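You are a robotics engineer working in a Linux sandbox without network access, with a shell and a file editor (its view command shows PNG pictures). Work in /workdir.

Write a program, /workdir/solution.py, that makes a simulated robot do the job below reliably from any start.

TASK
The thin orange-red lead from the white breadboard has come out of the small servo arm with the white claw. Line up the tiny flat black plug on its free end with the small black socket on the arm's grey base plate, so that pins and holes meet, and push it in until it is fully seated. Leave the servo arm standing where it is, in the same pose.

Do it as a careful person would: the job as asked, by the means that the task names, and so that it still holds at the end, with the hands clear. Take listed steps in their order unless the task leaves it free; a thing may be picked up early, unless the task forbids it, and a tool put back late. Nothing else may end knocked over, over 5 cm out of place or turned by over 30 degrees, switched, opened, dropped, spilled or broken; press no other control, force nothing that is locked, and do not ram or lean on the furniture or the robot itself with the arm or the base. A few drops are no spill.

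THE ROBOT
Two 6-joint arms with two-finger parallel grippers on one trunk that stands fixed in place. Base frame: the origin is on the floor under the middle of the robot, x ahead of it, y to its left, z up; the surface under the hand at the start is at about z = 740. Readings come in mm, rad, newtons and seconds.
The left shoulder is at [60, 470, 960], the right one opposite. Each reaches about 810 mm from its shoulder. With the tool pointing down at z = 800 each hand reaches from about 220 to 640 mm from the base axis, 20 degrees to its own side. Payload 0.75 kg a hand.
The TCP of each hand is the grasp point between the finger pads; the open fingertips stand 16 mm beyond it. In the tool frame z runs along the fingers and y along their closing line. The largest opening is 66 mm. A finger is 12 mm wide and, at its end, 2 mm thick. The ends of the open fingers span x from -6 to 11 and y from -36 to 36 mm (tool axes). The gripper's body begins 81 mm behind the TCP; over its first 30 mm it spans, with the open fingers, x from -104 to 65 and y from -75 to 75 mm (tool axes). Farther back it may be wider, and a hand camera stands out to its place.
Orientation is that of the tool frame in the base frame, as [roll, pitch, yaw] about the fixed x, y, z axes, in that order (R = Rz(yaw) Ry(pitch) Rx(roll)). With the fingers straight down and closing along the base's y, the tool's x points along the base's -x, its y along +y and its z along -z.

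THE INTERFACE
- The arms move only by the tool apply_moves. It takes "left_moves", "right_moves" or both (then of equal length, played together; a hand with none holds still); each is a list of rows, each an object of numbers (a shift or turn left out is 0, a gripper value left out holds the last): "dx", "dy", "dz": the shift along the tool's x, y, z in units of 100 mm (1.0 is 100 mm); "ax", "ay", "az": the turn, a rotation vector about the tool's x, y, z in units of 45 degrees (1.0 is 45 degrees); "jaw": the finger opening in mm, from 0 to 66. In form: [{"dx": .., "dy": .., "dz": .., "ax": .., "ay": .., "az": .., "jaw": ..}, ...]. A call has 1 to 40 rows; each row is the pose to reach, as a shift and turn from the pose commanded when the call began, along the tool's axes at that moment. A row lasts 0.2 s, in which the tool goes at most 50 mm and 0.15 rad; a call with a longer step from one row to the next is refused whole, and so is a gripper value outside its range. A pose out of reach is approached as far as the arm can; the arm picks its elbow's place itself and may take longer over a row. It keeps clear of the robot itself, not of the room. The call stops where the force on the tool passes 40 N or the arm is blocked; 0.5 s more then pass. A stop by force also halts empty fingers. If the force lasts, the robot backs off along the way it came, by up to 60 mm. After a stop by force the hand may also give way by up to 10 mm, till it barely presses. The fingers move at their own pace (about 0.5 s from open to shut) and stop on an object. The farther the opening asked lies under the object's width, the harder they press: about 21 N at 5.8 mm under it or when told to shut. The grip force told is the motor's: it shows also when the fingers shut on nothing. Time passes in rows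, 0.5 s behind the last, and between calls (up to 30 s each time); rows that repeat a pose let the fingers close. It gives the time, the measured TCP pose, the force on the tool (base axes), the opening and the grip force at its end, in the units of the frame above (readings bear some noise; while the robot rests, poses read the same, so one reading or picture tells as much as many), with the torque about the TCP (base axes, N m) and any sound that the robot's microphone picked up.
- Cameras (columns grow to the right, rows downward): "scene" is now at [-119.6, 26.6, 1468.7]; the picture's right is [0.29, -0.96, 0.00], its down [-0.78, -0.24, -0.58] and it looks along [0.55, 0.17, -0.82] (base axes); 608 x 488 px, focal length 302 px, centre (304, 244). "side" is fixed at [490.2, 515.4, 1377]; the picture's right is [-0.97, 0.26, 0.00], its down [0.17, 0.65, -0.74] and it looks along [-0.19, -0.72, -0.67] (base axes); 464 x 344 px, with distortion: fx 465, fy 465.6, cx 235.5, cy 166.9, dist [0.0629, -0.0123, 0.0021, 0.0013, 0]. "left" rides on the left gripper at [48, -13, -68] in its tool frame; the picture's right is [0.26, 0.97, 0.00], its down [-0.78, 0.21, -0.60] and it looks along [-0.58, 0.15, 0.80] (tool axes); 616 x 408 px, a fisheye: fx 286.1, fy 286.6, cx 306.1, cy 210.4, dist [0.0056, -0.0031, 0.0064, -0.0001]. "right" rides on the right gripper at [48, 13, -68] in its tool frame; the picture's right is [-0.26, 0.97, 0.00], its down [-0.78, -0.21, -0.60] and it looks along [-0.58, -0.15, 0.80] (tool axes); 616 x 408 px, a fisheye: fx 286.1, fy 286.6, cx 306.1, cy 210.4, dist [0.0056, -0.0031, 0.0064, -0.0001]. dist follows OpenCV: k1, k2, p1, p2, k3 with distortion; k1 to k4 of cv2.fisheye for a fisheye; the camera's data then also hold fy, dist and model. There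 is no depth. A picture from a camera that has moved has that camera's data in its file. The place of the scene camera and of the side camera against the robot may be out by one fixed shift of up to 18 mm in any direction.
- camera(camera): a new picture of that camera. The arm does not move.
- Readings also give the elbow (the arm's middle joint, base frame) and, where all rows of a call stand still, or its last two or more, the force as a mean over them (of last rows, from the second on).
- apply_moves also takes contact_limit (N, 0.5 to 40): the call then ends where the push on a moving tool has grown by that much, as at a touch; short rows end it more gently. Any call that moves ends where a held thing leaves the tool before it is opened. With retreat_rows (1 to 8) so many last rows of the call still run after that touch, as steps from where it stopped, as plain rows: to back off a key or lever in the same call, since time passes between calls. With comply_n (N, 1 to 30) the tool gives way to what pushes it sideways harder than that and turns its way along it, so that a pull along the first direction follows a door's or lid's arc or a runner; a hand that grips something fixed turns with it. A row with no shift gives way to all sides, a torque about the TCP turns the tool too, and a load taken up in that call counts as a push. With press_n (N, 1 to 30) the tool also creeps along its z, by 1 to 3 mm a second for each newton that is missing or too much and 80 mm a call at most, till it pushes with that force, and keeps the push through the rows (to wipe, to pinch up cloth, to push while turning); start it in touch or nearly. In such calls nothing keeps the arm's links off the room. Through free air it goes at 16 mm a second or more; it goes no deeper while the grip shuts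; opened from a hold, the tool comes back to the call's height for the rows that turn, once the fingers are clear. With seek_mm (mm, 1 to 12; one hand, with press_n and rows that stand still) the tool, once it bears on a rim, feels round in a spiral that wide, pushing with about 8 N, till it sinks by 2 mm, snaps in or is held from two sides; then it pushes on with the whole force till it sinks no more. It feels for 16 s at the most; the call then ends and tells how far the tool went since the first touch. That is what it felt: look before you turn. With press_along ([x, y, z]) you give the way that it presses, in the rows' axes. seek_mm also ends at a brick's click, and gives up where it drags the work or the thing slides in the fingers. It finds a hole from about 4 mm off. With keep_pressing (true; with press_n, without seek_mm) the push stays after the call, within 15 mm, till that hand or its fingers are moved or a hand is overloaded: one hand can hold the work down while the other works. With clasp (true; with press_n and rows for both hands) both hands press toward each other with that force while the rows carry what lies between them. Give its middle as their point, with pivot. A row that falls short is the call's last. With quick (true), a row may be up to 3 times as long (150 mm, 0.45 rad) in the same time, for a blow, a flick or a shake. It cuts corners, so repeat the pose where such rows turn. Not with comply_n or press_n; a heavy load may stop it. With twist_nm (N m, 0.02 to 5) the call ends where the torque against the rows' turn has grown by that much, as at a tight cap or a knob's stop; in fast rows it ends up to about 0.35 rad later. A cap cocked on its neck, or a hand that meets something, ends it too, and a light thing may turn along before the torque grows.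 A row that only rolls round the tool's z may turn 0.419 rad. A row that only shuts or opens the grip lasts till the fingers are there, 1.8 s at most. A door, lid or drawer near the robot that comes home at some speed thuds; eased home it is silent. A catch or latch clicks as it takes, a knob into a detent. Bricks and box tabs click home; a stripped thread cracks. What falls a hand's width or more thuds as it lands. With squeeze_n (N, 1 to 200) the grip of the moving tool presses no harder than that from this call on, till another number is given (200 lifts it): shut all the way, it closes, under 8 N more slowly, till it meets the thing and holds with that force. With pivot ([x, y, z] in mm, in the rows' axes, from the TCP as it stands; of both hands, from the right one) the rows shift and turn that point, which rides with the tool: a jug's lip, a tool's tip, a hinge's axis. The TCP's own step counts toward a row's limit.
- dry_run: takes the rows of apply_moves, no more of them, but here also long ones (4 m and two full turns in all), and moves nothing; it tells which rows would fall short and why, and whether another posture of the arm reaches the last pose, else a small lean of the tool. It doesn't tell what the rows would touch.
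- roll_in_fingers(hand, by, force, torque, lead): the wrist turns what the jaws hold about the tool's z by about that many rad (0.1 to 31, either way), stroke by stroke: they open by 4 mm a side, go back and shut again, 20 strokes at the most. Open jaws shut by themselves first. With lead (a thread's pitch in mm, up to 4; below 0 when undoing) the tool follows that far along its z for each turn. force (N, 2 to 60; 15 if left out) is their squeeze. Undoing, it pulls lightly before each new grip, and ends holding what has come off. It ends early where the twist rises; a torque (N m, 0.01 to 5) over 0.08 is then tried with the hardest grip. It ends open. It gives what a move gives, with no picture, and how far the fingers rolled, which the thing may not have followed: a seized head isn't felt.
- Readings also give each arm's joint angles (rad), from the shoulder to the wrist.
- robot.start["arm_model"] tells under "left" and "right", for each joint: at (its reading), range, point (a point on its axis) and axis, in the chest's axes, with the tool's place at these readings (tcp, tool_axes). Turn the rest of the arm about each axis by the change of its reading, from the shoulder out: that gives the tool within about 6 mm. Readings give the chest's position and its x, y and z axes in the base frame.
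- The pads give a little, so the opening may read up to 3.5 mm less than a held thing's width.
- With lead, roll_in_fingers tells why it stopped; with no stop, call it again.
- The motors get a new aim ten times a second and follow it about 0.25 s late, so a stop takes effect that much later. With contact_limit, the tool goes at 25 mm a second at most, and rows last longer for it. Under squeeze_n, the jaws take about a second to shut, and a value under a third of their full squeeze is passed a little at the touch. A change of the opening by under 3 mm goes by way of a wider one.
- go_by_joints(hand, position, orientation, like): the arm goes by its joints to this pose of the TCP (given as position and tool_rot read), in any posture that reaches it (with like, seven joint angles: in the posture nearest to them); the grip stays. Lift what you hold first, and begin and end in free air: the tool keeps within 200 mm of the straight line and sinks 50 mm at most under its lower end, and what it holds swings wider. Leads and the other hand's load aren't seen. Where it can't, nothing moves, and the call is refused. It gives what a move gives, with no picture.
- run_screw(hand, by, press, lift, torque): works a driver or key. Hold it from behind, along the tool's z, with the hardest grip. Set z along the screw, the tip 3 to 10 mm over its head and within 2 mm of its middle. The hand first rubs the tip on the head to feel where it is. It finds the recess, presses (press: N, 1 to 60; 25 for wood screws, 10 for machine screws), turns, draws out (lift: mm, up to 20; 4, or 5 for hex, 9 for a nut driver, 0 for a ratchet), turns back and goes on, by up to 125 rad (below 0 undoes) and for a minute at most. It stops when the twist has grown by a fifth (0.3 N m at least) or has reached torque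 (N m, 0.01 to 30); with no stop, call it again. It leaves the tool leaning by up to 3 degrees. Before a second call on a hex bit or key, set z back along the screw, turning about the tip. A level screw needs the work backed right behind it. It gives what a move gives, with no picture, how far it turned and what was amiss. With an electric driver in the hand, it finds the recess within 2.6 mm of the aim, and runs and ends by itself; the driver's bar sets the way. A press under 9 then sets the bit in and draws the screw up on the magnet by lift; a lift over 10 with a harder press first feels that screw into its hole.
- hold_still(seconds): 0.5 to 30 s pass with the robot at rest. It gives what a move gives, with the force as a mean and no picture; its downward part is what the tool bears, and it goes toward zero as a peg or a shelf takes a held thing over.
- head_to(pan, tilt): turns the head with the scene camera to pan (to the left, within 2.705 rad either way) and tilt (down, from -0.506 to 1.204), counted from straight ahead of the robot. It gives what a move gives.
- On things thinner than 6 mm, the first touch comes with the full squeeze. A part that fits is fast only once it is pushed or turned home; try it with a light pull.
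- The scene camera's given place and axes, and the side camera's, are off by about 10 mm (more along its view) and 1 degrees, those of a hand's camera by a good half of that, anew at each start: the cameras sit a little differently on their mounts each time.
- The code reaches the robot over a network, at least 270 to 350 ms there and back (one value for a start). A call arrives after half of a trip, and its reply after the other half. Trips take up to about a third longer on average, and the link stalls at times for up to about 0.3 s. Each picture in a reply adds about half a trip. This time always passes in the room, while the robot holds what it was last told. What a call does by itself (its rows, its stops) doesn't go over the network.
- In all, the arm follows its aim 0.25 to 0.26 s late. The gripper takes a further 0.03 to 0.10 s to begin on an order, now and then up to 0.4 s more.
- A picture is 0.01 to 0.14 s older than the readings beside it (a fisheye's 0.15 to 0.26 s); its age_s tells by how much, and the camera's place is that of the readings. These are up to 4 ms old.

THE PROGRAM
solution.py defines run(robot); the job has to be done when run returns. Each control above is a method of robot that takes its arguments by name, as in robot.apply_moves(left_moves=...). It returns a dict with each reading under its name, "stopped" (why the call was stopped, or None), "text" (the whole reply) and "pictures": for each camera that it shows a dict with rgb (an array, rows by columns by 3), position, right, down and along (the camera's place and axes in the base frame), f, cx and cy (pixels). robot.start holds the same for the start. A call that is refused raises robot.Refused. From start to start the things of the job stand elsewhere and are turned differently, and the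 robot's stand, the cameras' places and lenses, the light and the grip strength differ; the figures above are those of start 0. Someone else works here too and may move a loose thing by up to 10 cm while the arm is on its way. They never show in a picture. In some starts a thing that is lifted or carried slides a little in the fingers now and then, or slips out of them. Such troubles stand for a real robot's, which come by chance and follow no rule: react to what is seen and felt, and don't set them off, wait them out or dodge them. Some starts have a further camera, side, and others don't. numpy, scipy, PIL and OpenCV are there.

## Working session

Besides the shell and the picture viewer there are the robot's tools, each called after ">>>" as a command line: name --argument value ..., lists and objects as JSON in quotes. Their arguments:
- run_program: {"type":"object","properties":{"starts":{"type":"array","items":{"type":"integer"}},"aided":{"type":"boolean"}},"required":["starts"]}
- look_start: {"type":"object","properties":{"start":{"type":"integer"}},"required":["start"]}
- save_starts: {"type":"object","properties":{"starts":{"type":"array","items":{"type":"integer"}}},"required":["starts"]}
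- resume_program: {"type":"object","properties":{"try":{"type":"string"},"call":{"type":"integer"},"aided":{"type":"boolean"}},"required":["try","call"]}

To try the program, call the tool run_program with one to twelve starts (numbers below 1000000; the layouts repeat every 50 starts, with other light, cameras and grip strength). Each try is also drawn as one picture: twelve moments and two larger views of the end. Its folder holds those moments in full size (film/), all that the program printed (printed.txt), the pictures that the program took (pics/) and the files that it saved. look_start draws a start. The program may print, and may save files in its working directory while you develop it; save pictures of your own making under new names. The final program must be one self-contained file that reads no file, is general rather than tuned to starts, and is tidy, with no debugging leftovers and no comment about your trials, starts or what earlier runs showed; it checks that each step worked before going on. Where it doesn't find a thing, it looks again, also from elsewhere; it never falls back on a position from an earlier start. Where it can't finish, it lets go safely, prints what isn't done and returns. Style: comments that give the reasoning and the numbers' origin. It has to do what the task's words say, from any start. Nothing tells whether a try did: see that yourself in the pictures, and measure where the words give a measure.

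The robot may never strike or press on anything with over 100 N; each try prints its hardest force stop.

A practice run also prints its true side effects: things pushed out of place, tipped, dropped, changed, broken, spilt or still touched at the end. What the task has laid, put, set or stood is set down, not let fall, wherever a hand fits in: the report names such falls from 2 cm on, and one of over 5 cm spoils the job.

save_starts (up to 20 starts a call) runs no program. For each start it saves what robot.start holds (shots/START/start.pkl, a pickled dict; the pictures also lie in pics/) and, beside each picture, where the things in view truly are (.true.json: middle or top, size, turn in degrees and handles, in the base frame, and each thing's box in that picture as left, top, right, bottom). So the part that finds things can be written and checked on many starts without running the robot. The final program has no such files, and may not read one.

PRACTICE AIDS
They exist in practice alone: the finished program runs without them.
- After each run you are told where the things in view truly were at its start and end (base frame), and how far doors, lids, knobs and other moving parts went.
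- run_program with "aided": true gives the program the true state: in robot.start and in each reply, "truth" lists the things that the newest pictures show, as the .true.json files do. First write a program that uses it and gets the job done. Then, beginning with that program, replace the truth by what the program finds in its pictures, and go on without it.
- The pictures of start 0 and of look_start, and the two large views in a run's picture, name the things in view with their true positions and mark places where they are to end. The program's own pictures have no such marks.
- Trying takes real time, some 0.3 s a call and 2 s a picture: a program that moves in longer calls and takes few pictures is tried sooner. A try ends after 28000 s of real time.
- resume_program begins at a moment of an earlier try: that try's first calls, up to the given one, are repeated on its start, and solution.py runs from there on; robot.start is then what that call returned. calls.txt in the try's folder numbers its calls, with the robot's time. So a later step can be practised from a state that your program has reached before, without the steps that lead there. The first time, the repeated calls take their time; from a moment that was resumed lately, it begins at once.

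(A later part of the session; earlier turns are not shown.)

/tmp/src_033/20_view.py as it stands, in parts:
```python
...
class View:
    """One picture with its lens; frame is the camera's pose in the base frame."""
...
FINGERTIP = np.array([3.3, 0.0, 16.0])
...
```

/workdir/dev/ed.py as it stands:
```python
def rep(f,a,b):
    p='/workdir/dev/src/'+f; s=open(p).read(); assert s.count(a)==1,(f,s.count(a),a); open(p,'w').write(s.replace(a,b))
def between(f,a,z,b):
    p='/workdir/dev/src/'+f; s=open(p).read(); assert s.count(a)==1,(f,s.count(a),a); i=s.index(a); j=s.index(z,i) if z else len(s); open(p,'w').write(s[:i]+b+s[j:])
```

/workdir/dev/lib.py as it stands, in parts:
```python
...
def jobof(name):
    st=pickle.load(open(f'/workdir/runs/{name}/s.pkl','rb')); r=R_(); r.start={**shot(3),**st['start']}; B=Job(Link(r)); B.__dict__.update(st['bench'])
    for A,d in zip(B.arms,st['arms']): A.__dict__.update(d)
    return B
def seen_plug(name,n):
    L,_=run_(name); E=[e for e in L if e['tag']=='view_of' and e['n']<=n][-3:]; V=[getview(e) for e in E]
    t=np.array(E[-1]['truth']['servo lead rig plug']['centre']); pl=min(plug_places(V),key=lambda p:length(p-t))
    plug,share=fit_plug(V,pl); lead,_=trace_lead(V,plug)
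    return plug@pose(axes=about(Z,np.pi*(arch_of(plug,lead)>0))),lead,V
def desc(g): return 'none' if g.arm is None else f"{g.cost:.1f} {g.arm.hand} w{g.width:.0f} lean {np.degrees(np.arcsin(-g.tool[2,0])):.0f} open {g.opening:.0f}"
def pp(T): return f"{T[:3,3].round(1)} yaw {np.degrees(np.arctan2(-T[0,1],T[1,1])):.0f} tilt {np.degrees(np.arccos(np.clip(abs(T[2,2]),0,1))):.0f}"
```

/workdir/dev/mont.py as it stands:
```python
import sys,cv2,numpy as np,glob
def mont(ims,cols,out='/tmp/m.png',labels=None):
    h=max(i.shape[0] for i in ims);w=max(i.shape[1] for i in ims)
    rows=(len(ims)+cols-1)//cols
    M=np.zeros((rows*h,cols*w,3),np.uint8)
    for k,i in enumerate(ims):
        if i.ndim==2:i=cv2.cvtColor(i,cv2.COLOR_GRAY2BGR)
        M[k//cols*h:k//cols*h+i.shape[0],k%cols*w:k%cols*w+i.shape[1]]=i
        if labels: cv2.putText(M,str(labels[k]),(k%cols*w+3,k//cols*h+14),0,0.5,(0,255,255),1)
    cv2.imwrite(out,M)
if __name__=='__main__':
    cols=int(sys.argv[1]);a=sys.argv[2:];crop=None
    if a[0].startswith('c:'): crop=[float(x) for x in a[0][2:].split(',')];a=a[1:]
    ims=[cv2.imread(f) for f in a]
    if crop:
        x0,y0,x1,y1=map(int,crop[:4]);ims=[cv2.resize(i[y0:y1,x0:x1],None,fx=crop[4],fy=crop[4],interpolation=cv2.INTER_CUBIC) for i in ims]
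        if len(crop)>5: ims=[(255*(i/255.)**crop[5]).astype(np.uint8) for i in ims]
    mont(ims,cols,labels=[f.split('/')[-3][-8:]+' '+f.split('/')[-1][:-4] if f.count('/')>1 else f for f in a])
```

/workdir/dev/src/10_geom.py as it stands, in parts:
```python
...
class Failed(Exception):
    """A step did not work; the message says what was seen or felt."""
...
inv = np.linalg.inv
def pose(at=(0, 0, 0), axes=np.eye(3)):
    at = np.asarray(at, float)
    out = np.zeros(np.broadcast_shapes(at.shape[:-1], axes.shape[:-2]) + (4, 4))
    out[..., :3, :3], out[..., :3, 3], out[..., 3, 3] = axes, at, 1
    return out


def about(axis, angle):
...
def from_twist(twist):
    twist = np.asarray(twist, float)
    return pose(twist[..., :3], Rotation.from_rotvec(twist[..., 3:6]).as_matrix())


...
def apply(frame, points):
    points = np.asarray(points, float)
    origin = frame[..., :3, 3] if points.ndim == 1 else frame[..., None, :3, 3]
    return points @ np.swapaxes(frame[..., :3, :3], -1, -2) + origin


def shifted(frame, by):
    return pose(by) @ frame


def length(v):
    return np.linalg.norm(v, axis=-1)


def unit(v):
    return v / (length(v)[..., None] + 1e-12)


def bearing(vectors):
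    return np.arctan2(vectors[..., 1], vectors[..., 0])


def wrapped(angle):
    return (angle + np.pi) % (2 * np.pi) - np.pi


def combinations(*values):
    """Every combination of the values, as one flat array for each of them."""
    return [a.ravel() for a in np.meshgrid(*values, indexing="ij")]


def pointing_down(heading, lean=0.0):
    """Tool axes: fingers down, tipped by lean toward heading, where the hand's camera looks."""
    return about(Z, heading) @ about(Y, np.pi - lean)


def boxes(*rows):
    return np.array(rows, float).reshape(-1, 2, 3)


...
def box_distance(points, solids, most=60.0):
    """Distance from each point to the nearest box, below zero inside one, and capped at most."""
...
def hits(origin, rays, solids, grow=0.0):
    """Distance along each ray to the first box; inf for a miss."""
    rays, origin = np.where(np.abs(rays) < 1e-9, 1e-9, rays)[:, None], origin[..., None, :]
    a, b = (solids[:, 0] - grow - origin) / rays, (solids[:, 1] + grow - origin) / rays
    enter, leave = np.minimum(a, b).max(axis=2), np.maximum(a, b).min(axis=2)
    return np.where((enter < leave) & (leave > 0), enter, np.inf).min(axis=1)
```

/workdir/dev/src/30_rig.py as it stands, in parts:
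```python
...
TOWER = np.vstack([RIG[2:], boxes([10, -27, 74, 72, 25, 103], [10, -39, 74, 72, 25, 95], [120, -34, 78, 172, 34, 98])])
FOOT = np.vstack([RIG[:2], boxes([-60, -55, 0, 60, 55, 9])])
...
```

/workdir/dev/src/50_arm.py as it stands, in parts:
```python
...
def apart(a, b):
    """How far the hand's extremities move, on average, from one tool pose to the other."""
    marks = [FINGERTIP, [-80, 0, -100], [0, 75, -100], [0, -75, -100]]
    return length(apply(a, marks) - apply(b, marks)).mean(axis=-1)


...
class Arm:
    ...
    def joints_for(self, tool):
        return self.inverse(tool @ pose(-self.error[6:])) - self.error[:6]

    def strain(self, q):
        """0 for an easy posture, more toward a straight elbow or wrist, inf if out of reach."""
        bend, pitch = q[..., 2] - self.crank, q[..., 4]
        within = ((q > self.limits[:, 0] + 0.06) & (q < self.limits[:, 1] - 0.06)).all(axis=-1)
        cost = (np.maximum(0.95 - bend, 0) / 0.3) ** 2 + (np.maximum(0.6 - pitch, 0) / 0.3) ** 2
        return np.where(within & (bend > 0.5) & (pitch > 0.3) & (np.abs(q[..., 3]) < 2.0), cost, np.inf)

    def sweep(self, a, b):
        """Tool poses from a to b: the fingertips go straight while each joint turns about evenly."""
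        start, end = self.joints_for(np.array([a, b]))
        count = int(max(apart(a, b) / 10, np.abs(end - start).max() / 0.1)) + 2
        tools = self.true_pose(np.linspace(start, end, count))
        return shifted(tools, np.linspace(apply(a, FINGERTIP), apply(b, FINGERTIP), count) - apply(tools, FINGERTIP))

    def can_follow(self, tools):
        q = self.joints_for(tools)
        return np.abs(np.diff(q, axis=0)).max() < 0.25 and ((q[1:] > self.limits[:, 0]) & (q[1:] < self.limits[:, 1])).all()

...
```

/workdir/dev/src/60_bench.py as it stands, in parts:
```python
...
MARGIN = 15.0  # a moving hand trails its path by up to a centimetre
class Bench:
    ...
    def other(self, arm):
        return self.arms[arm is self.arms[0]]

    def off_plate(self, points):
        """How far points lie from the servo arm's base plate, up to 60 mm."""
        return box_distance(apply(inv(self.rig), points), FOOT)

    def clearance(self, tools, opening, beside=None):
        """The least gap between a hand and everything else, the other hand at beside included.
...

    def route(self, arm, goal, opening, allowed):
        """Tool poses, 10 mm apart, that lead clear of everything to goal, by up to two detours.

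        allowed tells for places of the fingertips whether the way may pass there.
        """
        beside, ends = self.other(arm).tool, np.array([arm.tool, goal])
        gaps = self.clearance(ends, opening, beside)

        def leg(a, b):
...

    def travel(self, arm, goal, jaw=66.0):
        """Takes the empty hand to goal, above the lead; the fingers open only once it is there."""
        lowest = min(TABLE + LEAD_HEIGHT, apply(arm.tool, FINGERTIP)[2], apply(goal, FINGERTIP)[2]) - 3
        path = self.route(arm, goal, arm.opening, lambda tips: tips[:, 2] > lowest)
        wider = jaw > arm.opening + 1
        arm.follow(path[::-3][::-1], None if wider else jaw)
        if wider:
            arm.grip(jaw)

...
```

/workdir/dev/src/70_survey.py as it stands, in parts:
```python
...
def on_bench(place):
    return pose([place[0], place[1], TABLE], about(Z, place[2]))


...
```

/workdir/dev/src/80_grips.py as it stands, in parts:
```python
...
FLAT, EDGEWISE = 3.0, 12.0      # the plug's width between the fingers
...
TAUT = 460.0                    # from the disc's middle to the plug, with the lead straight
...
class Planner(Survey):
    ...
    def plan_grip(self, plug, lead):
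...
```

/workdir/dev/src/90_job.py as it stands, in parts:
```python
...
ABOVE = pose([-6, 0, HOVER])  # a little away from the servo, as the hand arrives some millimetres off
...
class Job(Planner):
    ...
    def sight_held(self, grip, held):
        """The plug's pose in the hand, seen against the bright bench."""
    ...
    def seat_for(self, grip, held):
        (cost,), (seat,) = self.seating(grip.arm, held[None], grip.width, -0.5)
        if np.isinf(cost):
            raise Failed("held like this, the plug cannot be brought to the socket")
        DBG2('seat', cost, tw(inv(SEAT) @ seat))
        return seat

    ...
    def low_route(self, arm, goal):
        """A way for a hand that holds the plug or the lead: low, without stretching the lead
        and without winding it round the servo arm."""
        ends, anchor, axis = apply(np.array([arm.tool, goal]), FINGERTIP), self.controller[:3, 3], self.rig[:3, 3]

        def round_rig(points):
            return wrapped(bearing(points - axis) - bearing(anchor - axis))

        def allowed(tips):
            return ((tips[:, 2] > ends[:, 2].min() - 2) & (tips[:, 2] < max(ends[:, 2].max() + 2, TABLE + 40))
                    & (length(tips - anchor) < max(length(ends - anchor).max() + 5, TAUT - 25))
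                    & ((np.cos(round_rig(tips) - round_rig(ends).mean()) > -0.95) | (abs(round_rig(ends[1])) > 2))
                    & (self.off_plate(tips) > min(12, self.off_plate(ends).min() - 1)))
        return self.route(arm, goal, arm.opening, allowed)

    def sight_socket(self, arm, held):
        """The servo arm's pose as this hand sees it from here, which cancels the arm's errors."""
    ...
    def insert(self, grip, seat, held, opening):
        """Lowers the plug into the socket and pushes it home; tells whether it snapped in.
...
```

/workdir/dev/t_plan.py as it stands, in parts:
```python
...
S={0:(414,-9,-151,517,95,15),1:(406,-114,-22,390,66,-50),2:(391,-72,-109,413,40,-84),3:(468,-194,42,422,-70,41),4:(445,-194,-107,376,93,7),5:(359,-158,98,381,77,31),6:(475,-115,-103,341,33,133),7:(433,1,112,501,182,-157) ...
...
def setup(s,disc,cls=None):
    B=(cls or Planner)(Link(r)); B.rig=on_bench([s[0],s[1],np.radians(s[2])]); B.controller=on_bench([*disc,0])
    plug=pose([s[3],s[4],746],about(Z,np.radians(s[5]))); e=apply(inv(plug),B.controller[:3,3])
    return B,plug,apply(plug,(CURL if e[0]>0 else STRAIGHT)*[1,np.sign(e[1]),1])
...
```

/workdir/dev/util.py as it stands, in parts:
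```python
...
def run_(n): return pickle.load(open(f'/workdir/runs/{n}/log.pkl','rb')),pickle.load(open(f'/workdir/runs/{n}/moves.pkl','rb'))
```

```bash
cd /workdir/dev; cat util.py ed.py strip.py shapes.py; ls /workdir/runs | tail -30; cat /workdir/runs/036_start67/printed.txt; cat /workdir/runs/036_start63/printed.txt
```

```text
import sys; sys.path.insert(0,'/workdir/dev')
import pickle,glob,json,numpy as np,cv2
from mont import mont
from scipy.spatial.transform import Rotation as Rot
np.set_printoptions(precision=2,suppress=True,linewidth=180)
def load(n):
    return pickle.load(open(glob.glob(f'/workdir/runs/{n:03d}_*')[0]+'/log.pkl','rb'))
def gam(im,g=0.55): return (255*(im/255.)**g).astype(np.uint8)
def bgr(e): return np.ascontiguousarray(e['pic']['rgb'][:,:,::-1])
def truth(s):
    T={}
    for f in glob.glob(f'/workdir/shots/{s}/pics/*.true.json'):
        for t in json.load(open(f))['things']: T[t['name']]=t
    return T
def shot(s): return pickle.load(open(f'/workdir/shots/{s}/start.pkl','rb'))
def grid(im,x0,y0,x1,y1,k,step=20):
    o=cv2.resize(im[y0:y1,x0:x1],None,fx=k,fy=k,interpolation=cv2.INTER_CUBIC)
    for x in range((x0+step-1)//step*step,x1,step):
        X=int((x-x0+.5)*k); cv2.putText(o,str(x),(X-12,10),0,0.35,(255,0,0),1)
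        for y in range((y0+step-1)//step*step,y1,step):
            Y=int((y-y0+.5)*k); cv2.drawMarker(o,(X,Y),(255,255,0),0,5,1); cv2.putText(o,str(y),(0,Y+3),0,0.35,(255,0,0),1)
    return o
K=dict(f=286.1,fy=286.6,cx=306.1,cy=210.4,dist=[0.0056,-0.0031,0.0064,-0.0001])
def fproj(P,K=K):
    P=np.asarray(P,float); r=np.hypot(P[...,0],P[...,1])+1e-12; t=np.arctan2(r,P[...,2]); k=K['dist']; t2=t*t
    d=t*(1+t2*(k[0]+t2*(k[1]+t2*(k[2]+t2*k[3]))))/r
    return np.stack([K['f']*d*P[...,0]+K['cx'],K['fy']*d*P[...,1]+K['cy']],-1)
def fray(uv,K=K):
    uv=np.asarray(uv,float); x=(uv[...,0]-K['cx'])/K['f']; y=(uv[...,1]-K['cy'])/K['fy']; d=np.hypot(x,y)+1e-12; t=d.copy(); k=K['dist']
    for _ in range(6): t2=t*t; t=d/(1+t2*(k[0]+t2*(k[1]+t2*(k[2]+t2*k[3]))))
    return np.stack([x/d*np.sin(t),y/d*np.sin(t),np.cos(t)],-1)
def campose(p):
    R=np.stack([p['right'],p['down'],p['along']],1); return np.array(p['position'],float),Rot.from_matrix(R).as_matrix()
def Rz(a): return Rot.from_euler('z',a).as_matrix()
def Ex(w): return Rot.from_rotvec(w).as_matrix()
def Lg(R): return Rot.from_matrix(R).as_rotvec()
def run_(n): return pickle.load(open(f'/workdir/runs/{n}/log.pkl','rb')),pickle.load(open(f'/workdir/runs/{n}/moves.pkl','rb'))
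def rep(f,a,b):
    p='/workdir/dev/src/'+f; s=open(p).read(); assert s.count(a)==1,(f,s.count(a),a); open(p,'w').write(s.replace(a,b))
def between(f,a,z,b):
    p='/workdir/dev/src/'+f; s=open(p).read(); assert s.count(a)==1,(f,s.count(a),a); i=s.index(a); j=s.index(z,i) if z else len(s); open(p,'w').write(s[:i]+b+s[j:])
from lib import *
# strip.py run:n0-n1 ... : hand pictures round the fingertips, and the plug's true course
ims=[]
for a in sys.argv[1:]:
    name,r=a.split(':'); n0,n1=map(int,r.split('-')); L,M=run_(name)
    for e in L:
        if e['cam']!='scene' and n0<=e['n']<=n1 and e['tag']!='view_of':
            v=getview(e); p=e['truth']['servo lead rig plug']; c=v.pixels(apply(inv(e['mount']),FINGERTIP)).astype(int)
            im=show(v,k=1.25,crop=(c[0]-100,c[1]-100,c[0]+100,c[1]+70),g=0.7); cv2.putText(im,f"{name[-3:]} {e['n']} {e['tag']} y{p['yaw']:.0f} t{p['tilt']}",(2,12),0,0.45,(255,0,0),1); ims.append(im)
    last=None
    for m in M:
        if n0<=m['n']<=n1:
            p=m['truth']['servo lead rig plug']; s=f"w{m['w']:.0f} {np.array(p['centre'],int).tolist()} {p['yaw']:.0f} {p['tilt']}"
            if s!=last: print(m['n'],m['tag'][0],s,end='; ')
            last=s
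    print()
if ims: mont(ims,5,'/tmp/a.png')
from lib import *
import re
cols=[(0,0,0),(0,0,255),(0,160,0),(255,0,0),(200,0,200),(0,160,200),(160,160,0),(120,120,120)]*2
ims=[]
for name in sys.argv[1:]:
    im=np.full((420,420,3),255,np.uint8); B=jobof(name); c=None
    ns=[int(m[1]) for l in open(f'/workdir/runs/{name}/detail.txt') if (m:=re.match(r'(\d+) arch',l))]
    for i,n in enumerate(ns[:6]):
        plug,lead,V=seen_plug(name,n)
        if c is None: c=plug[:3,3]+[50,40,0]
        f=lambda P:np.round(np.c_[210-1.2*(P[:,1]-c[1]),170-1.2*(P[:,0]-c[0])]).astype(np.int32)
        cv2.polylines(im,[f(lead)],0,cols[i],1,cv2.LINE_AA); cv2.polylines(im,[cv2.convexHull(f(apply(plug,list(itertools.product(*PLUG.T)))))],1,cols[i],1)
        cv2.polylines(im,[np.c_[10+8*np.arange(len(lead)),410-2*(lead[:,2]-740)].astype(np.int32)],0,cols[i],1,cv2.LINE_AA)
        up=plug[2,:3]; cv2.putText(im,f"{n} up {up[0]:.2f} {up[1]:.2f} d{length((plug-B.controller)[:2,3]):.0f}",(250,14+13*i),0,0.38,cols[i],1)
        print(name,n,apply(inv(plug),lead[[4,7,10,13,16]]).round().astype(int).tolist())
    for b in (FOOT[2],RIG[0],TOWER[-1]): cv2.polylines(im,[cv2.convexHull(f(apply(B.rig,list(itertools.product(*b.T)))))],1,(150,150,150),1)
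    cv2.line(im,(0,410),(420,410),(180,180,180)); cv2.putText(im,name,(4,14),0,0.45,(0,0,0),1); cv2.rectangle(im,(0,0),(419,419),0); ims.append(im)
mont(ims,3,'/tmp/a.png')
028_start7
029_start0
029_start1
029_start4
030_start51
030_start53
030_start54
030_start56
030_start58
030_start59
031_start56
032_start56
033_start50
033_start53
033_start55
033_start57
033_start62
033_start65
034_start51
035_start50
036_start55
036_start60
036_start61
036_start63
036_start64
036_start66
036_start67
036_start68
036_start69
037_start60
stored s.pkl 36
[47] [348.7 -25.9 743.3] yaw -39 tilt 22 46 grip 3.9 right w3 lean 10 open 17
[66] the right hand has no clear way @route<low_route<plug_in<attempt
[86] [356.4 -25.3 743. ] yaw -21 tilt 52 45 grip 5.5 right w3 lean -12 open 25
lead 1.0 1.0
dragged 4.05 left [11.6 18.4] 0.0
[113] [361.1  -8.6 741.8] yaw -28 tilt 52 46 grip 5.2 right w3 lean -12 open 25
[131] the right hand has no clear way @route<low_route<plug_in<attempt
[149] [361.   -6.7 736.5] yaw 152 tilt 58 27 grip 3.4 right w3 lean 9 open 19
[167] the right hand has no clear way @route<low_route<plug_in<attempt
[187] close views show no plug near [363. -14. 742.] @inspect<new<find_plug<attempt
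[205] close views show no plug near [356. -24. 746.] @inspect<new<find_plug<attempt
[218] close views show no plug near [516. 197. 746.] @inspect<new<find_plug<attempt
[236] close views show no plug near [527. 215. 746.] @inspect<new<find_plug<attempt
[250] close views show no plug near [544. 219. 746.] @inspect<new<find_plug<attempt
[282] close views show no plug near [638. 117. 746.] @inspect<new<find_plug<attempt
[283] the right hand cannot get a view of [ 447. -104.  748.] @view_of<inspect<new<find_plug
[289] no lead runs toward [ 447. -104.  740.] @find_lead<find_plug<attempt<run
[289] the plug is nowhere to be seen @find_plug<attempt<run<run
Not done: the plug is not in its socket.
END 290 728.8 TRUE [362.0, -11.0, 745.0] inrig [  26.  -118.8    5. ] yaw -18.0 tilt 59
stored s.pkl 29
[42] [335.7 -57.5 746.4] yaw 102 tilt 8 25 grip 5.9 right w3 lean -8 open 19
lead 0.7 1.0
dragged 3.11 right [-59.8  66.1] 0.0
[68] [290.7  -1.3 743.8] yaw 104 tilt 56 35 grip 4.6 left w12 lean 24 open 28
[84] the fingers are 1.1 mm apart, not on the plug as planned @sight_held<new<pick<attempt
[98] [292.1  -2.2 743.3] yaw 108 tilt 70 24 grip 6.6 left w12 lean -17 open 20
lead 0.7 0.99
dragged 3.11 left [-8.1 -8.2] 0.0
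[125] [296.5 -11.2 743.6] yaw 115 tilt 80 46 grip 7.3 left w12 lean -23 open 20
lead 1.4 1.0
dragged 3.11 left [-9.9 -1.8] -0.0
[152] [298.7 -15.3 743. ] yaw 119 tilt 81 46 grip 7.7 left w12 lean -22 open 20
lead 0.4 1.0
dragged 3.11 left [-9.4 -0.4] 0.0
[179] [299.8 -17.6 743.1] yaw 119 tilt 81 46 grip 7.5 left w12 lean -24 open 20
[196] the fingers are 0.0 mm apart, not on the plug as planned @sight_held<new<pick<attempt
[207] [297.1 -19.  741.6] yaw 109 tilt 77 37 grip 7.7 left w12 lean -20 open 20
[224] the fingers are 0.0 mm apart, not on the plug as planned @sight_held<new<pick<attempt
Not done: the plug is not in its socket.
END 228 511.8 TRUE [290.0, -13.0, 743.0] inrig [-144.6  -99.3    3. ] yaw 102.0 tilt 78
```

View /workdir/start0/pics/000_side.png

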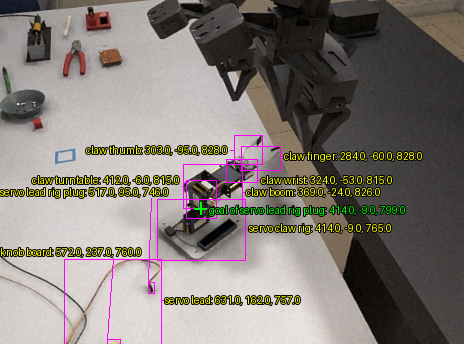

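```bash
cd /workdir/dev; cat /workdir/runs/036_start55/printed.txt /workdir/runs/036_start66/printed.txt; grep -n -E "^(6[0-9]) " /workdir/runs/036_start67/detail.txt; cat t_plan.py
```

```text
stored s.pkl 30
[40] [380.3  71.8 744.4] yaw 31 tilt 3 44 grip none
lead 0.9 0.0
[55] the lead has not come along @drag<new<attempt<run
[67] close views show no plug near [380.  72. 750.] @inspect<new<find_plug<attempt
[77] [523.7  12.6 745.1] yaw 52 tilt 29 46 grip 6.0 right w12 lean 33 open 20
lead 0.0 0.96
dragged 2.77 right [ 42.9 -45.2] -0.0
[103] [541.8 -46.8 748.4] yaw 90 tilt 30 46 grip 1.4 right w3 lean 35 open 17
[121] the right hand has no clear way @route<low_route<plug_in<attempt
[135] [541.4 -47.7 747.4] yaw 87 tilt 29 46 grip 2.4 right w3 lean 36 open 17
[153] the right hand has no clear way @route<low_route<plug_in<attempt
[167] [541.  -50.7 747.3] yaw 82 tilt 45 46 grip 4.8 right w3 lean 36 open 19
slack 11.25
  [197] ['heard: snap']
snapped at step 4
END 205 457.0 TRUE [346.0, -213.0, 762.0] inrig [-52.7  20.5  22. ] yaw 98.0 tilt 0
stored s.pkl 32
[42] [415.9 107.1 744.7] yaw -99 tilt 1 44 grip 3.2 right w3 lean 40 open 17
[61] the right hand has no clear way @route<low_route<plug_in<attempt
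[76] [413.4 110.  745.3] yaw -87 tilt 17 46 grip 2.6 left w3 lean -19 open 14
slack 11.85
  [108] ['heard: snap']
snapped at step 6
[112] the left hand cannot get a view of [ 407. -140.  753.] @view_of<display_lit<attempt<run
Not sure: the plug is in its socket, but the display was not seen to light.
END 115 295.1 TRUE [330.0, -106.0, 762.0] inrig [-52.   21.9  22. ] yaw 30.0 tilt 0
6:65 held 2.1 [-0.44  0.11  2.29] [ 0.44 -3.45  0.58] 0.8888888888888888
7:65 held [342.4 -24.4 754.2] yaw -27 tilt 37 TRUE [342.0, -21.0, 755.0] inrig [  48.2 -120.9   15. ] yaw -18.0 tilt 37
8:66 moved 0.0 760
9:66 seat 1.8017453871144222 [0. 0. 0. 0. 0. 0.]
from lib import *
import time
S={0:(414,-9,-151,517,95,15),1:(406,-114,-22,390,66,-50),2:(391,-72,-109,413,40,-84),3:(468,-194,42,422,-70,41),4:(445,-194,-107,376,93,7),5:(359,-158,98,381,77,31),6:(475,-115,-103,341,33,133),7:(433,1,112,501,182,-157),8:(448,-88,-63,435,144,71),9:(523,-168,-73,397,-14,-20),10:(441,-59,-17,408,172,26),11:(465,-59,40,419,208,49),12:(369,-105,75,411,97,-97),13:(459,-60,-50,334,-57,102),14:(396,-113,-87,416,80,-91),15:(473,-77,-105,320,96,-55),16:(386,-99,29,416,111,-100),17:(447,-98,-148,347,-22,-37),19:(405,-70,-175,457,115,85)}
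def lead_of(run):
    k=pickle.load(open(f'/workdir/runs/{run}/s.pkl','rb'))['k']; l=apply(inv(k['plug']),k['lead'])
    return l*[-np.sign(l[6,0]),np.sign(l[15,1]),1]
CURL,STRAIGHT=lead_of('023_start5'),lead_of('024_start7')
r=R_(); r.start=shot(7); DISCS={s:np.array(truth(s)['knob board']['centre'][:2])+76 if 'knob board' in truth(s) else np.array([650,310]) for s in S}
def setup(s,disc,cls=None):
    B=(cls or Planner)(Link(r)); B.rig=on_bench([s[0],s[1],np.radians(s[2])]); B.controller=on_bench([*disc,0])
    plug=pose([s[3],s[4],746],about(Z,np.radians(s[5]))); e=apply(inv(plug),B.controller[:3,3])
    return B,plug,apply(plug,(CURL if e[0]>0 else STRAIGHT)*[1,np.sign(e[1]),1])
def desc(g,plug):
    if g.arm is None: return 'none'
    z=g.tool[:3,2]; return f"{g.cost:.1f} {g.arm.hand} w{g.width:.0f} lean {np.degrees(np.arcsin(-g.tool[2,0])):.0f} open {g.opening:.0f}"
def trial(i,s,disc):
    B,plug,lead=setup(s,disc); t=time.time(); g=B.plan_grip(plug,lead); o=f"{i} d{length((B.rig@SEAT-B.controller)[:3,3]):.0f} {desc(g,plug)}"; c=g.cost
    if g.cost>2.5:
        B.at_rest=(plug,lead); d=B.plan_drag(lead)
        if d.cost+1.2<g.cost:
            sh=apply(d.end,FINGERTIP)-apply(d.start,FINGERTIP); a=B.controller[:3,3]; sw=wrapped(bearing(plug[:3,3]+sh-a)-bearing(plug[:3,3]-a))
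            M=pose(plug[:3,3]+sh,about(Z,.6*sw))@pose(-plug[:3,3]); g=B.plan_grip(M@plug,apply(M,lead)); c=g.cost
            o+=f" | drag {d.cost:.1f} {d.arm.hand} {sh[:2].round()} -> {desc(g,plug)}"
    return c,o+f" {time.time()-t:.0f}s"
if __name__=='__main__':
    if len(sys.argv)==1:
        for i,s in S.items(): print(trial(i,s,DISCS[i])[1])
    else:
        rng=np.random.default_rng(1); K=list(S); C=[]
        while len(C)<int(sys.argv[1]):
            a,b,c=rng.choice(K,3); s=np.r_[np.array(S[a][:2])-DISCS[a]+DISCS[c],rng.uniform(-180,180),np.array(S[b][3:5])-DISCS[b]+DISCS[c],S[b][5]].round()
            if box_distance(apply(inv(on_bench([*s[:2],np.radians(s[2])])),[[*s[3:5],746]]),boxes([-60,-55,0,172,55,100]))[0]<45: continue
            cost,o=trial(len(C),s,DISCS[c]); C.append(cost)
            if cost>5.5: print(s.astype(int),o)
        print(np.histogram(C,[0,1,2,3,4,5.5,8,99,np.inf])[0])
```

```bash
cd /workdir/dev; cat > t_route.py <<'E'
from lib import *
import time
def case(name,nplug,nheld):
    B=jobof(name); L,M=run_(name)
    plug,lead,V=seen_plug(name,nplug); g=B.plan_grip(plug,lead)
    e=[e for e in L if e['tag']=='sight_held' and e['n']<=nheld][-1]; B.link.state=e['state']
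    class P:
        pass
    B.link.picture=lambda cam:View(e['pic'])
    held=B.sight_held(g,g.held)
    goal=B.rig@ABOVE@B.seat_for(g,held)@inv(held)
    return B,g,held,goal
if __name__=='__main__':
  for c in (('036_start67',47,66),('036_start55',103,121),('036_start66',42,61)):
    B,g,held,goal=case(*c); a=g.arm
    print(c,desc(g),'rig',pp(B.rig),'ctl',B.controller[:2,3])
    ends=np.array([a.tool,goal]); print('q',a.joints_for(ends),'tips',apply(ends,FINGERTIP),'inrig',apply(inv(B.rig),apply(ends,FINGERTIP)),'gap',B.clearance(ends,a.opening,B.other(a).tool),'dist',length(apply(ends,FINGERTIP)-B.controller[:3,3]))
    print('round',wrapped(bearing(apply(ends,FINGERTIP)-B.rig[:3,3])-bearing((B.controller-B.rig)[:3,3])), a.limits.T)
    T=a.sweep(*ends); print(B.clearance(T,a.opening,B.other(a).tool).round())
    t=time.time()
    try: print(len(B.low_route(a,goal)))
    except Failed as f: print(f)
    print(time.time()-t)
E
python t_route.py
```

```text
held 2.1 [-0.4  0.1  2.3] [ 0.4 -3.4  0.6] 0.89
('036_start67', 47, 66) 3.9 right w3 lean 10 open 17 rig [ 446.9 -103.8  740. ] yaw -149 tilt 0 ctl [691.39 279.08]
q [[ 1.26  1.07  0.94 -0.62  1.41 -2.92]
 [ 0.72  1.09  0.68 -0.01  1.33 -1.44]] tips [[342.21 -23.54 754.65]
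 [507.94 -92.83 772.79]] inrig [[  49.32 -122.41   14.65]
 [ -58.12   21.55   32.79]] gap [26.55 15.9 ] dist [462.31 416.  ]
round [ 1.48 -0.82] [[-3.05 -1.82  0.03 -3.05 -1.83 -3.05]
 [ 3.05  1.22  3.11  3.05  2.2   3.05]]
[27. 33. 34. 35. 36. 37. 37. 36. 27. 20. 11.  3. -3.  0. -2. -2. -1. -1. -3. -2. -1.  1.  5. 10. 16.]
the right hand has no clear way
4.795182228088379
held 2.1 [0.3 0.2 1.3] [-0.6 -1.   0.8] 0.92
('036_start55', 103, 121) 1.4 right w3 lean 35 open 17 rig [ 356.7 -162.7  740. ] yaw 98 tilt 0 ctl [616.17 320.01]
q [[ 0.9   0.93  1.19 -0.83  0.65  1.8 ]
 [ 0.92  0.32  2.29 -1.08  0.35  1.78]] tips [[ 527.7   -47.96  761.52]
 [ 340.73 -223.54  773.17]] inrig [[  91.21 -184.62   21.52]
 [ -58.25   23.82   33.17]] gap [14.71 20.04] dist [379.06 610.25]
round [-0.49 -2.9 ] [[-3.05 -1.82  0.03 -3.05 -1.83 -3.05]
 [ 3.05  1.22  3.11  3.05  2.2   3.05]]
[ 15.   8.   7.  -1.  -3.  -5.  -8.  -8. -10. -12. -14. -14. -12. -13. -11. -11.  -9.  -5.  -7.  -4.  -6.  -1.   3.  11.  20.]
47
2.064699172973633
held 2.2 [ 1.7 -0.1 -0.1] [-0.   0.4 -0.6] 0.96
('036_start66', 42, 61) 3.2 right w3 lean 40 open 17 rig [ 386.3 -103.3  740. ] yaw 30 tilt 0 ctl [658.76 266.15]
q [[ 1.16  1.05  0.99 -0.78  0.73  1.75]
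 [ 0.59  0.57  1.92  1.17  0.82 -2.2 ]] tips [[ 403.62  102.35  759.73]
 [ 325.9  -115.1   773.86]] inrig [[117.71 169.47  19.73]
 [-58.25  19.93  33.86]] gap [29.19  9.17] dist [303.84 507.24]
round [0.55 2.4 ] [[-3.05 -1.82  0.03 -3.05 -1.83 -3.05]
 [ 3.05  1.22  3.11  3.05  2.2   3.05]]
[ 29.  34.  37.  38.  38.  39.  39.  40.  40.  41.  41.  36.  31.  26.  22.  18.  14.  11.  10.   9.   7.   5.   3.  -1.  -4.  -4.  -6.  -8.  -9. -10. -10. -10.  -9. -10.  -6.
  -5.  -3.  -1.   2.   5.   9.]
the right hand has no clear way
5.784487962722778
```

```bash
cd /workdir/dev; cp -r src src_036; cat > /tmp/e.py <<'E'
import sys; sys.path.insert(0,'/workdir/dev')
from ed import *
between('60_bench.py','    def route(self','    def travel(','''    def route(self, arm, start, goal, opening, allowed):
        """Tool poses, 10 mm apart, that lead from start to goal clear of everything.

        allowed tells for places of the fingertips whether the way may pass there. Where the
        straight way is barred, a tree of detours grows from each end till the two meet.
        """
        beside, ends = self.other(arm).tool, np.array([start, goal])
        gaps = self.clearance(ends, opening, beside)

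        def clear(tools):
            # Close to either end the hand needs no more room than it has there.
            needed = np.minimum(MARGIN, (gaps - 2 + 0.2 * apart(tools[:, None], ends)).min(axis=1))
            return self.clearance(tools, opening, beside) >= needed

        def linked(a, b):
            tools = arm.sweep(a, b)
            return (arm.can_follow(tools) and allowed(apply(tools[1:-1], FINGERTIP)).all()
                    and clear(tools[::5]).all() and clear(tools).all())

        def straightened(way):
            last = next(k for k in range(len(way) - 1, 0, -1) if k == 1 or linked(way[0], way[k]))
            return [*arm.sweep(way[0], way[last])[1:], *(straightened(way[last:]) if way[last + 1:] else [])]

        def reach_out(tree, via):
            nodes = np.array([way[-1] for way in tree])
            nearest = np.argsort(apart(nodes, via) + 60 * length(arm.joints_for(nodes) - arm.joints_for(via)))
            way = next((tree[k] + [via] for k in dict.fromkeys([0, *nearest[:2]]) if linked(nodes[k], via)), None)
            tree += [way] if way else []
            return way

        if linked(start, goal):
            return arm.sweep(start, goal)[1:]
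        trees = [[start]], [[goal]]
        for turn in range(8):
            seeds = [way[-1] for way in min(trees, key=len)] if turn % 2 else arm.sweep(start, goal)
            scatter = self.random.normal(size=(3000, 6)) * self.random.uniform(0.1, 1, (3000, 1))
            vias = self.random.choice(seeds, 3000) @ pose(FINGERTIP) @ from_twist(scatter * [0, 0, 0, 0.4, 0.5, 0.7])
            vias = shifted(vias @ pose(-FINGERTIP), scatter[:, :3] * [110, 110, 60])
            vias = vias[np.isfinite(arm.strain(arm.joints_for(vias))) & allowed(apply(vias, FINGERTIP))][:600]
            vias = vias[clear(vias)][:250]
            for via in vias[np.argsort(apart(vias[:, None], ends).sum(axis=1))]:
                out, back = (reach_out(tree, via) for tree in trees)
                if out and back:
                    return np.array(straightened(out + back[-2::-1]))
        raise Failed(f"the {arm.hand} hand has no clear way")

''')
rep('60_bench.py','self.route(arm, goal, arm.opening, lambda','self.route(arm, arm.tool, goal, arm.opening, lambda')
rep('90_job.py','return self.route(arm, goal, arm.opening, allowed)','return self.route(arm, arm.tool, goal, arm.opening, allowed)')
E
python /tmp/e.py; python t_route.py | grep -v -E "^( |q|round|\[)"
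```

```text
held 2.1 [-0.4  0.1  2.3] [ 0.4 -3.4  0.6] 0.89
('036_start67', 47, 66) 3.9 right w3 lean 10 open 17 rig [ 446.9 -103.8  740. ] yaw -149 tilt 0 ctl [691.39 279.08]
the right hand has no clear way
12.568000078201294
held 2.1 [0.3 0.2 1.3] [-0.6 -1.   0.8] 0.92
('036_start55', 103, 121) 1.4 right w3 lean 35 open 17 rig [ 356.7 -162.7  740. ] yaw 98 tilt 0 ctl [616.17 320.01]
50
1.512328863143921
held 2.2 [ 1.7 -0.1 -0.1] [-0.   0.4 -0.6] 0.96
('036_start66', 42, 61) 3.2 right w3 lean 40 open 17 rig [ 386.3 -103.3  740. ] yaw 30 tilt 0 ctl [658.76 266.15]
42
2.0700676441192627
```

```bash
cd /workdir/dev; cat > /tmp/t.py <<'E'
from t_route import *
B,g,held,goal=case('036_start67',47,66); a=g.arm
print(a.lengths,a.crank,a.shoulder)
h,l,r=combinations(np.radians(np.arange(0,360,15)),np.radians(np.arange(-45,60,10)),np.radians(np.arange(-30,31,10)))
R=pointing_down(h,l)@about(X,r)
for z in (33,60,90):
  print('z',z)
  for y in range(40,-121,-20):
    row=[]
    for x in range(-120,61,20):
        p=apply(B.rig,[x,y,z]); T=pose(p,R)@pose(-FINGERTIP); q=a.joints_for(T); ok=np.isfinite(a.strain(q))&(q[:,5]<0)
        c=B.clearance(T[ok],2.0) if ok.any() else np.zeros(1)
        row.append(f"{(c>15).sum():4d}{'*' if B.off_plate(p[None])[0]<12 else ' '}")
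    print(y,*row,sep='\t')
E
cp /tmp/t.py t.py; python t.py
```

```text
held 2.1 [-0.4  0.1  2.3] [ 0.4 -3.4  0.6] 0.89
[305.89 299.97 199.71] 0.1958163525137114 [  60.  -470.   960.1]
z 33
40	  55 	  70 	  88 	 104 	 106 	 104 	  94 	  99 	 107 	 110 
20	  35 	  38 	  51 	  56 	   0 	   0 	   0 	   0 	   6 	   2 
0	  14 	  11 	  14 	   0 	   0 	   0 	   0 	   0 	   0 	   0 
-20	   9 	   2 	   4 	   0 	   0 	   0 	   0 	   0 	   0 	   0 
-40	   9 	   3 	   3 	   2 	   3 	   2 	   4 	   3 	   7 	  10 
-60	  20 	   7 	   7 	  14 	  29 	  31 	  51 	  61 	  69 	  69 
-80	  33 	  20 	  28 	  37 	  57 	  78 	 102 	 116 	 113 	 113 
-100	  54 	  51 	  50 	  64 	  80 	 102 	 133 	 131 	 130 	 139 
-120	  64 	  71 	  81 	  98 	 111 	 134 	 156 	 138 	 146 	 142 
z 60
40	  99 	 132 	 159 	 187 	 144 	  72 	  39 	  25 	  26 	  26 
20	  81 	  98 	 120 	 116 	  30 	   0 	   0 	   0 	   0 	   0 
0	  55 	  73 	  96 	  66 	   1 	   0 	   0 	   0 	   0 	   0 
-20	  42 	  58 	  68 	  38 	   1 	   0 	   0 	   0 	   0 	   0 
-40	  41 	  49 	  63 	  53 	  17 	   0 	   0 	   0 	   0 	   0 
-60	  48 	  49 	  65 	  81 	  96 	  86 	  90 	 100 	 110 	 111 
-80	  66 	  71 	  81 	 104 	 136 	 159 	 186 	 213 	 215 	 231 
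-100	  82 	  90 	  98 	 122 	 153 	 183 	 214 	 219 	 221 	 240 
-120	  90 	 113 	 125 	 153 	 164 	 199 	 217 	 224 	 233 	 246 
z 90
40	 165 	 219 	 265 	 317 	 302 	   6 	   0 	   0 	   0 	   0 
20	 158 	 200 	 253 	 283 	 158 	   0 	   0 	   0 	   0 	   0 
0	 150 	 187 	 227 	 251 	  94 	   0 	   0 	   0 	   0 	   0 
-20	 133 	 174 	 214 	 228 	  54 	   0 	   0 	   0 	   0 	   0 
-40	 131 	 165 	 198 	 236 	 138 	   0 	   0 	   0 	   0 	   0 
-60	 126 	 148 	 177 	 229 	 256 	 230 	 169 	 146 	 161 	 172 
-80	 120 	 150 	 174 	 215 	 251 	 296 	 332 	 375 	 403 	 432 
-100	 112 	 152 	 168 	 213 	 251 	 288 	 329 	 371 	 382 	 403 
-120	 111 	 137 	 175 	 206 	 236 	 280 	 313 	 330 	 364 	 379 
```

```bash
cd /workdir/dev; cat > /tmp/e.py <<'E'
import sys; sys.path.insert(0,'/workdir/dev')
from ed import *
between('90_job.py','    def low_route(self','    def sight_socket(','''    def low_route(self, arm, goal, start=None):
        """A way for a hand that holds the plug or the lead: low, without stretching the lead
        and without winding it round the servo arm."""
        start = arm.tool if start is None else start
        ends, anchor = apply(inv(self.rig) @ [start, goal], FINGERTIP), (inv(self.rig) @ self.controller)[:3, 3]

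        def round_rig(points):
            return wrapped(bearing(points) - bearing(anchor))

        def allowed(tips):
            tips = apply(inv(self.rig), tips)
            # Where the lead runs past the boom it has to stay under it.
            under = np.isfinite(hits(tips * [1, 1, 0] + [0, 0, 100], unit((anchor - tips) * [1, 1, 0]), TOWER, 30.0))
            return ((tips[:, 2] > ends[:, 2].min() - 2) & (tips[:, 2] < np.maximum(ends[:, 2].max() + 2, np.where(under, 40, 65)))
                    & (length(tips - anchor) < max(length(ends - anchor).max() + 5, TAUT - 25))
                    & ((np.cos(round_rig(tips) - round_rig(ends).mean()) > -0.95) | (abs(round_rig(ends[1])) > 2))
                    & (box_distance(tips, FOOT) > min(12, box_distance(ends, FOOT).min() - 1)))
        return self.route(arm, start, goal, min(arm.opening, EDGEWISE), allowed)

''')
E
python /tmp/e.py; python t_route.py | grep -v -E "^( |q|round|\[)"
```

```text
held 2.1 [-0.4  0.1  2.3] [ 0.4 -3.4  0.6] 0.89
('036_start67', 47, 66) 3.9 right w3 lean 10 open 17 rig [ 446.9 -103.8  740. ] yaw -149 tilt 0 ctl [691.39 279.08]
38
0.7893311977386475
held 2.1 [0.3 0.2 1.3] [-0.6 -1.   0.8] 0.92
('036_start55', 103, 121) 1.4 right w3 lean 35 open 17 rig [ 356.7 -162.7  740. ] yaw 98 tilt 0 ctl [616.17 320.01]
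42
1.2487037181854248
held 2.2 [ 1.7 -0.1 -0.1] [-0.   0.4 -0.6] 0.96
('036_start66', 42, 61) 3.2 right w3 lean 40 open 17 rig [ 386.3 -103.3  740. ] yaw 30 tilt 0 ctl [658.76 266.15]
42
2.3416175842285156
```

```bash
cd /workdir/dev; cat > t_route2.py <<'E'
from t_plan import *
rng=np.random.default_rng(int(sys.argv[2])); K=list(S); out=[]
class FA(Arm):
    tool=None; opening=3.0
while len(out)<int(sys.argv[1]):
    a,b,c=rng.choice(K,3); s=np.r_[np.array(S[a][:2])-DISCS[a]+DISCS[c],rng.uniform(-180,180),np.array(S[b][3:5])-DISCS[b]+DISCS[c],S[b][5]].round()
    if box_distance(apply(inv(on_bench([*s[:2],np.radians(s[2])])),[[*s[3:5],746]]),boxes([-60,-55,0,172,55,100]))[0]<45: continue
    B,plug,lead=setup(s,DISCS[c],Job); g=B.plan_grip(plug,lead)
    if g.cost>6: continue
    for A in B.arms: A.__class__=FA; A.tool=A.rest; A.opening=g.width-1
    t=time.time()
    try:
        n=len(B.low_route(g.arm,B.rig@ABOVE@B.seat_for(g,g.held)@inv(g.held),g.tool@pose([0,0,-20])))
    except Failed as f: n=-1; print(s.astype(int),DISCS[c],desc(g,plug),f)
    out.append((n,round(time.time()-t)))
print(out)
E
(python t_route2.py 40 1 > /tmp/o1 &  python t_route2.py 40 2 > /tmp/o2; wait); cat /tmp/o1 /tmp/o2
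```

```text
[ 406 -114   71  347   28  -37] [648. 313.] 3.3 right w3 lean 44 open 14 the right hand has no clear way
[(24, 0), (11, 0), (30, 0), (10, 0), (37, 0), (42, 0), (46, 0), (49, 0), (53, 3), (45, 0), (42, 1), (32, 1), (18, 0), (31, 0), (49, 0), (30, 0), (19, 0), (18, 0), (35, 0), (20, 0), (30, 0), (11, 0), (21, 0), (-1, 21), (34, 0), (7, 0), (35, 2), (36, 0), (20, 0), (36, 0), (11, 0), (16, 0), (22, 0), (16, 0), (30, 0), (27, 0), (40, 1), (37, 0), (16, 0), (7, 0)]
[ 473 -177  113  376   93    7] [648. 263.] 5.1 right w3 lean 23 open 14 the right hand has no clear way
[ 445 -194   66  461   47  -97] [648. 263.] 2.6 right w3 lean 48 open 14 the right hand has no clear way
[(-1, 13), (30, 0), (55, 3), (43, 2), (26, 0), (26, 0), (-1, 21), (18, 0), (24, 0), (55, 6), (46, 2), (32, 0), (36, 0), (20, 0), (47, 0), (37, 0), (15, 0), (43, 1), (44, 2), (35, 0), (51, 0), (34, 0), (40, 3), (31, 0), (18, 0), (45, 2), (21, 0), (25, 0), (30, 0), (27, 1), (56, 3), (40, 0), (21, 0), (16, 0), (24, 0), (36, 0), (16, 0), (43, 2), (42, 0), (23, 0)]
```

```bash
cd /workdir/dev; cat > t.py <<'E'
from t_plan import *
class FA(Arm):
    tool=None; opening=3.0
for s,d in (([406,-114,71,347,28,-37],[648,313]),([473,-177,113,376,93,7],[648,263]),([445,-194,66,461,47,-97],[648,263])):
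    B,plug,lead=setup(s,d,Job); g=B.plan_grip(plug,lead); a=g.arm
    for A in B.arms: A.__class__=FA; A.tool=A.rest; A.opening=g.width-1
    ends=np.array([g.tool@pose([0,0,-20]),B.rig@ABOVE@B.seat_for(g,g.held)@inv(g.held)])
    print('q',a.joints_for(ends),a.strain(a.joints_for(ends)),'inrig',apply(inv(B.rig),apply(ends,FINGERTIP)),'gap',B.clearance(ends,a.opening,B.other(a).tool),'dist',length(apply(ends,FINGERTIP)-B.controller[:3,3]))
    print('round',wrapped(bearing(apply(ends,FINGERTIP)-B.rig[:3,3])-bearing((B.controller-B.rig)[:3,3])),(inv(B.rig)@B.controller)[:2,3])
    T=a.sweep(*ends); print(B.clearance(T,a.opening,B.other(a).tool).round())
E
python t.py
```

```text
q [[ 1.19  0.7   1.76 -1.6   0.36  2.  ]
 [ 0.5   0.86  1.35  0.6   1.47 -2.43]] [0.65 0.  ] inrig [[101.31 110.94  21.55]
 [-58.26  18.51  33.17]] gap [13.77  9.96] dist [431.38 552.52]
round [1.01 3.02] [482.52 -89.8 ]
[ 14.  12.  10.   9.   9.   9.  10.  12.  13.  15.  17.  18.  20.  22.  24.  26.  28.  31.  35.  39.  35.  31.  26.  21.  16.  10.   4.  -2.  -5.  -6.  -4.  -5.  -8.  -9.  -9.
 -10. -11. -10.  -9.  -7.  -5.  -3.  -0.   2.   6.  10.]
q [[ 1.04  0.91  1.16  0.1   0.6  -0.78]
 [ 0.48  0.96  0.98  0.07  1.61 -2.97]] [0.  0.3] inrig [[280.02  -9.06  25.04]
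 [-58.    21.    33.44]] gap [14.34  9.06] dist [329.81 531.21]
round [ 0.75 -2.71] [ 336.64 -333.01]
[ 14.   9.   2.  -4.  -9.  -9. -10. -10.  -9.  -9.  -9. -10. -10. -10.  -9. -11. -13. -13. -12. -11. -14. -14. -14. -13. -12. -13. -14. -13. -13.  -9.  -7.  -3.  -0.   5.   9.]
q [[ 1.14  1.02  1.1  -1.05  0.8   1.68]
 [ 0.3   0.88  1.36  0.58  1.55 -2.52]] [0.02 0.  ] inrig [[217.47  98.13  20.84]
 [-58.26  18.51  33.46]] gap [27.4  10.67] dist [299.73 559.61]
round [0.42 2.83] [500.06   0.43]
[ 27.  29.  31.  33.  36.  39.  39.  39.  40.  40.  41.  42.  41.  38.  35.  31.  27.  23.  20.  16.  12.   8.   2.  -2.  -6. -10. -12. -14. -11. -12. -14. -14. -12. -10. -13.
 -11. -13. -14.  -8.  -9.  -3.   1.   6.  11.]
```

```bash
cd /workdir/dev; python - <<'E'
from ed import *
rep('90_job.py','max(length(ends - anchor).max() + 5, TAUT - 25)','max(length(ends - anchor).max() + MARGIN, TAUT - 25)')
E
cat >> t.py <<'E'
    t=time.time()
    try: print(len(B.low_route(a,ends[1],ends[0])),time.time()-t)
    except Failed as f: print(f)
E
python t.py | grep -v -E "^( |q|round|\[)"
```

```text
52 2.324259042739868
69 6.296292781829834
65 3.534463405609131
```

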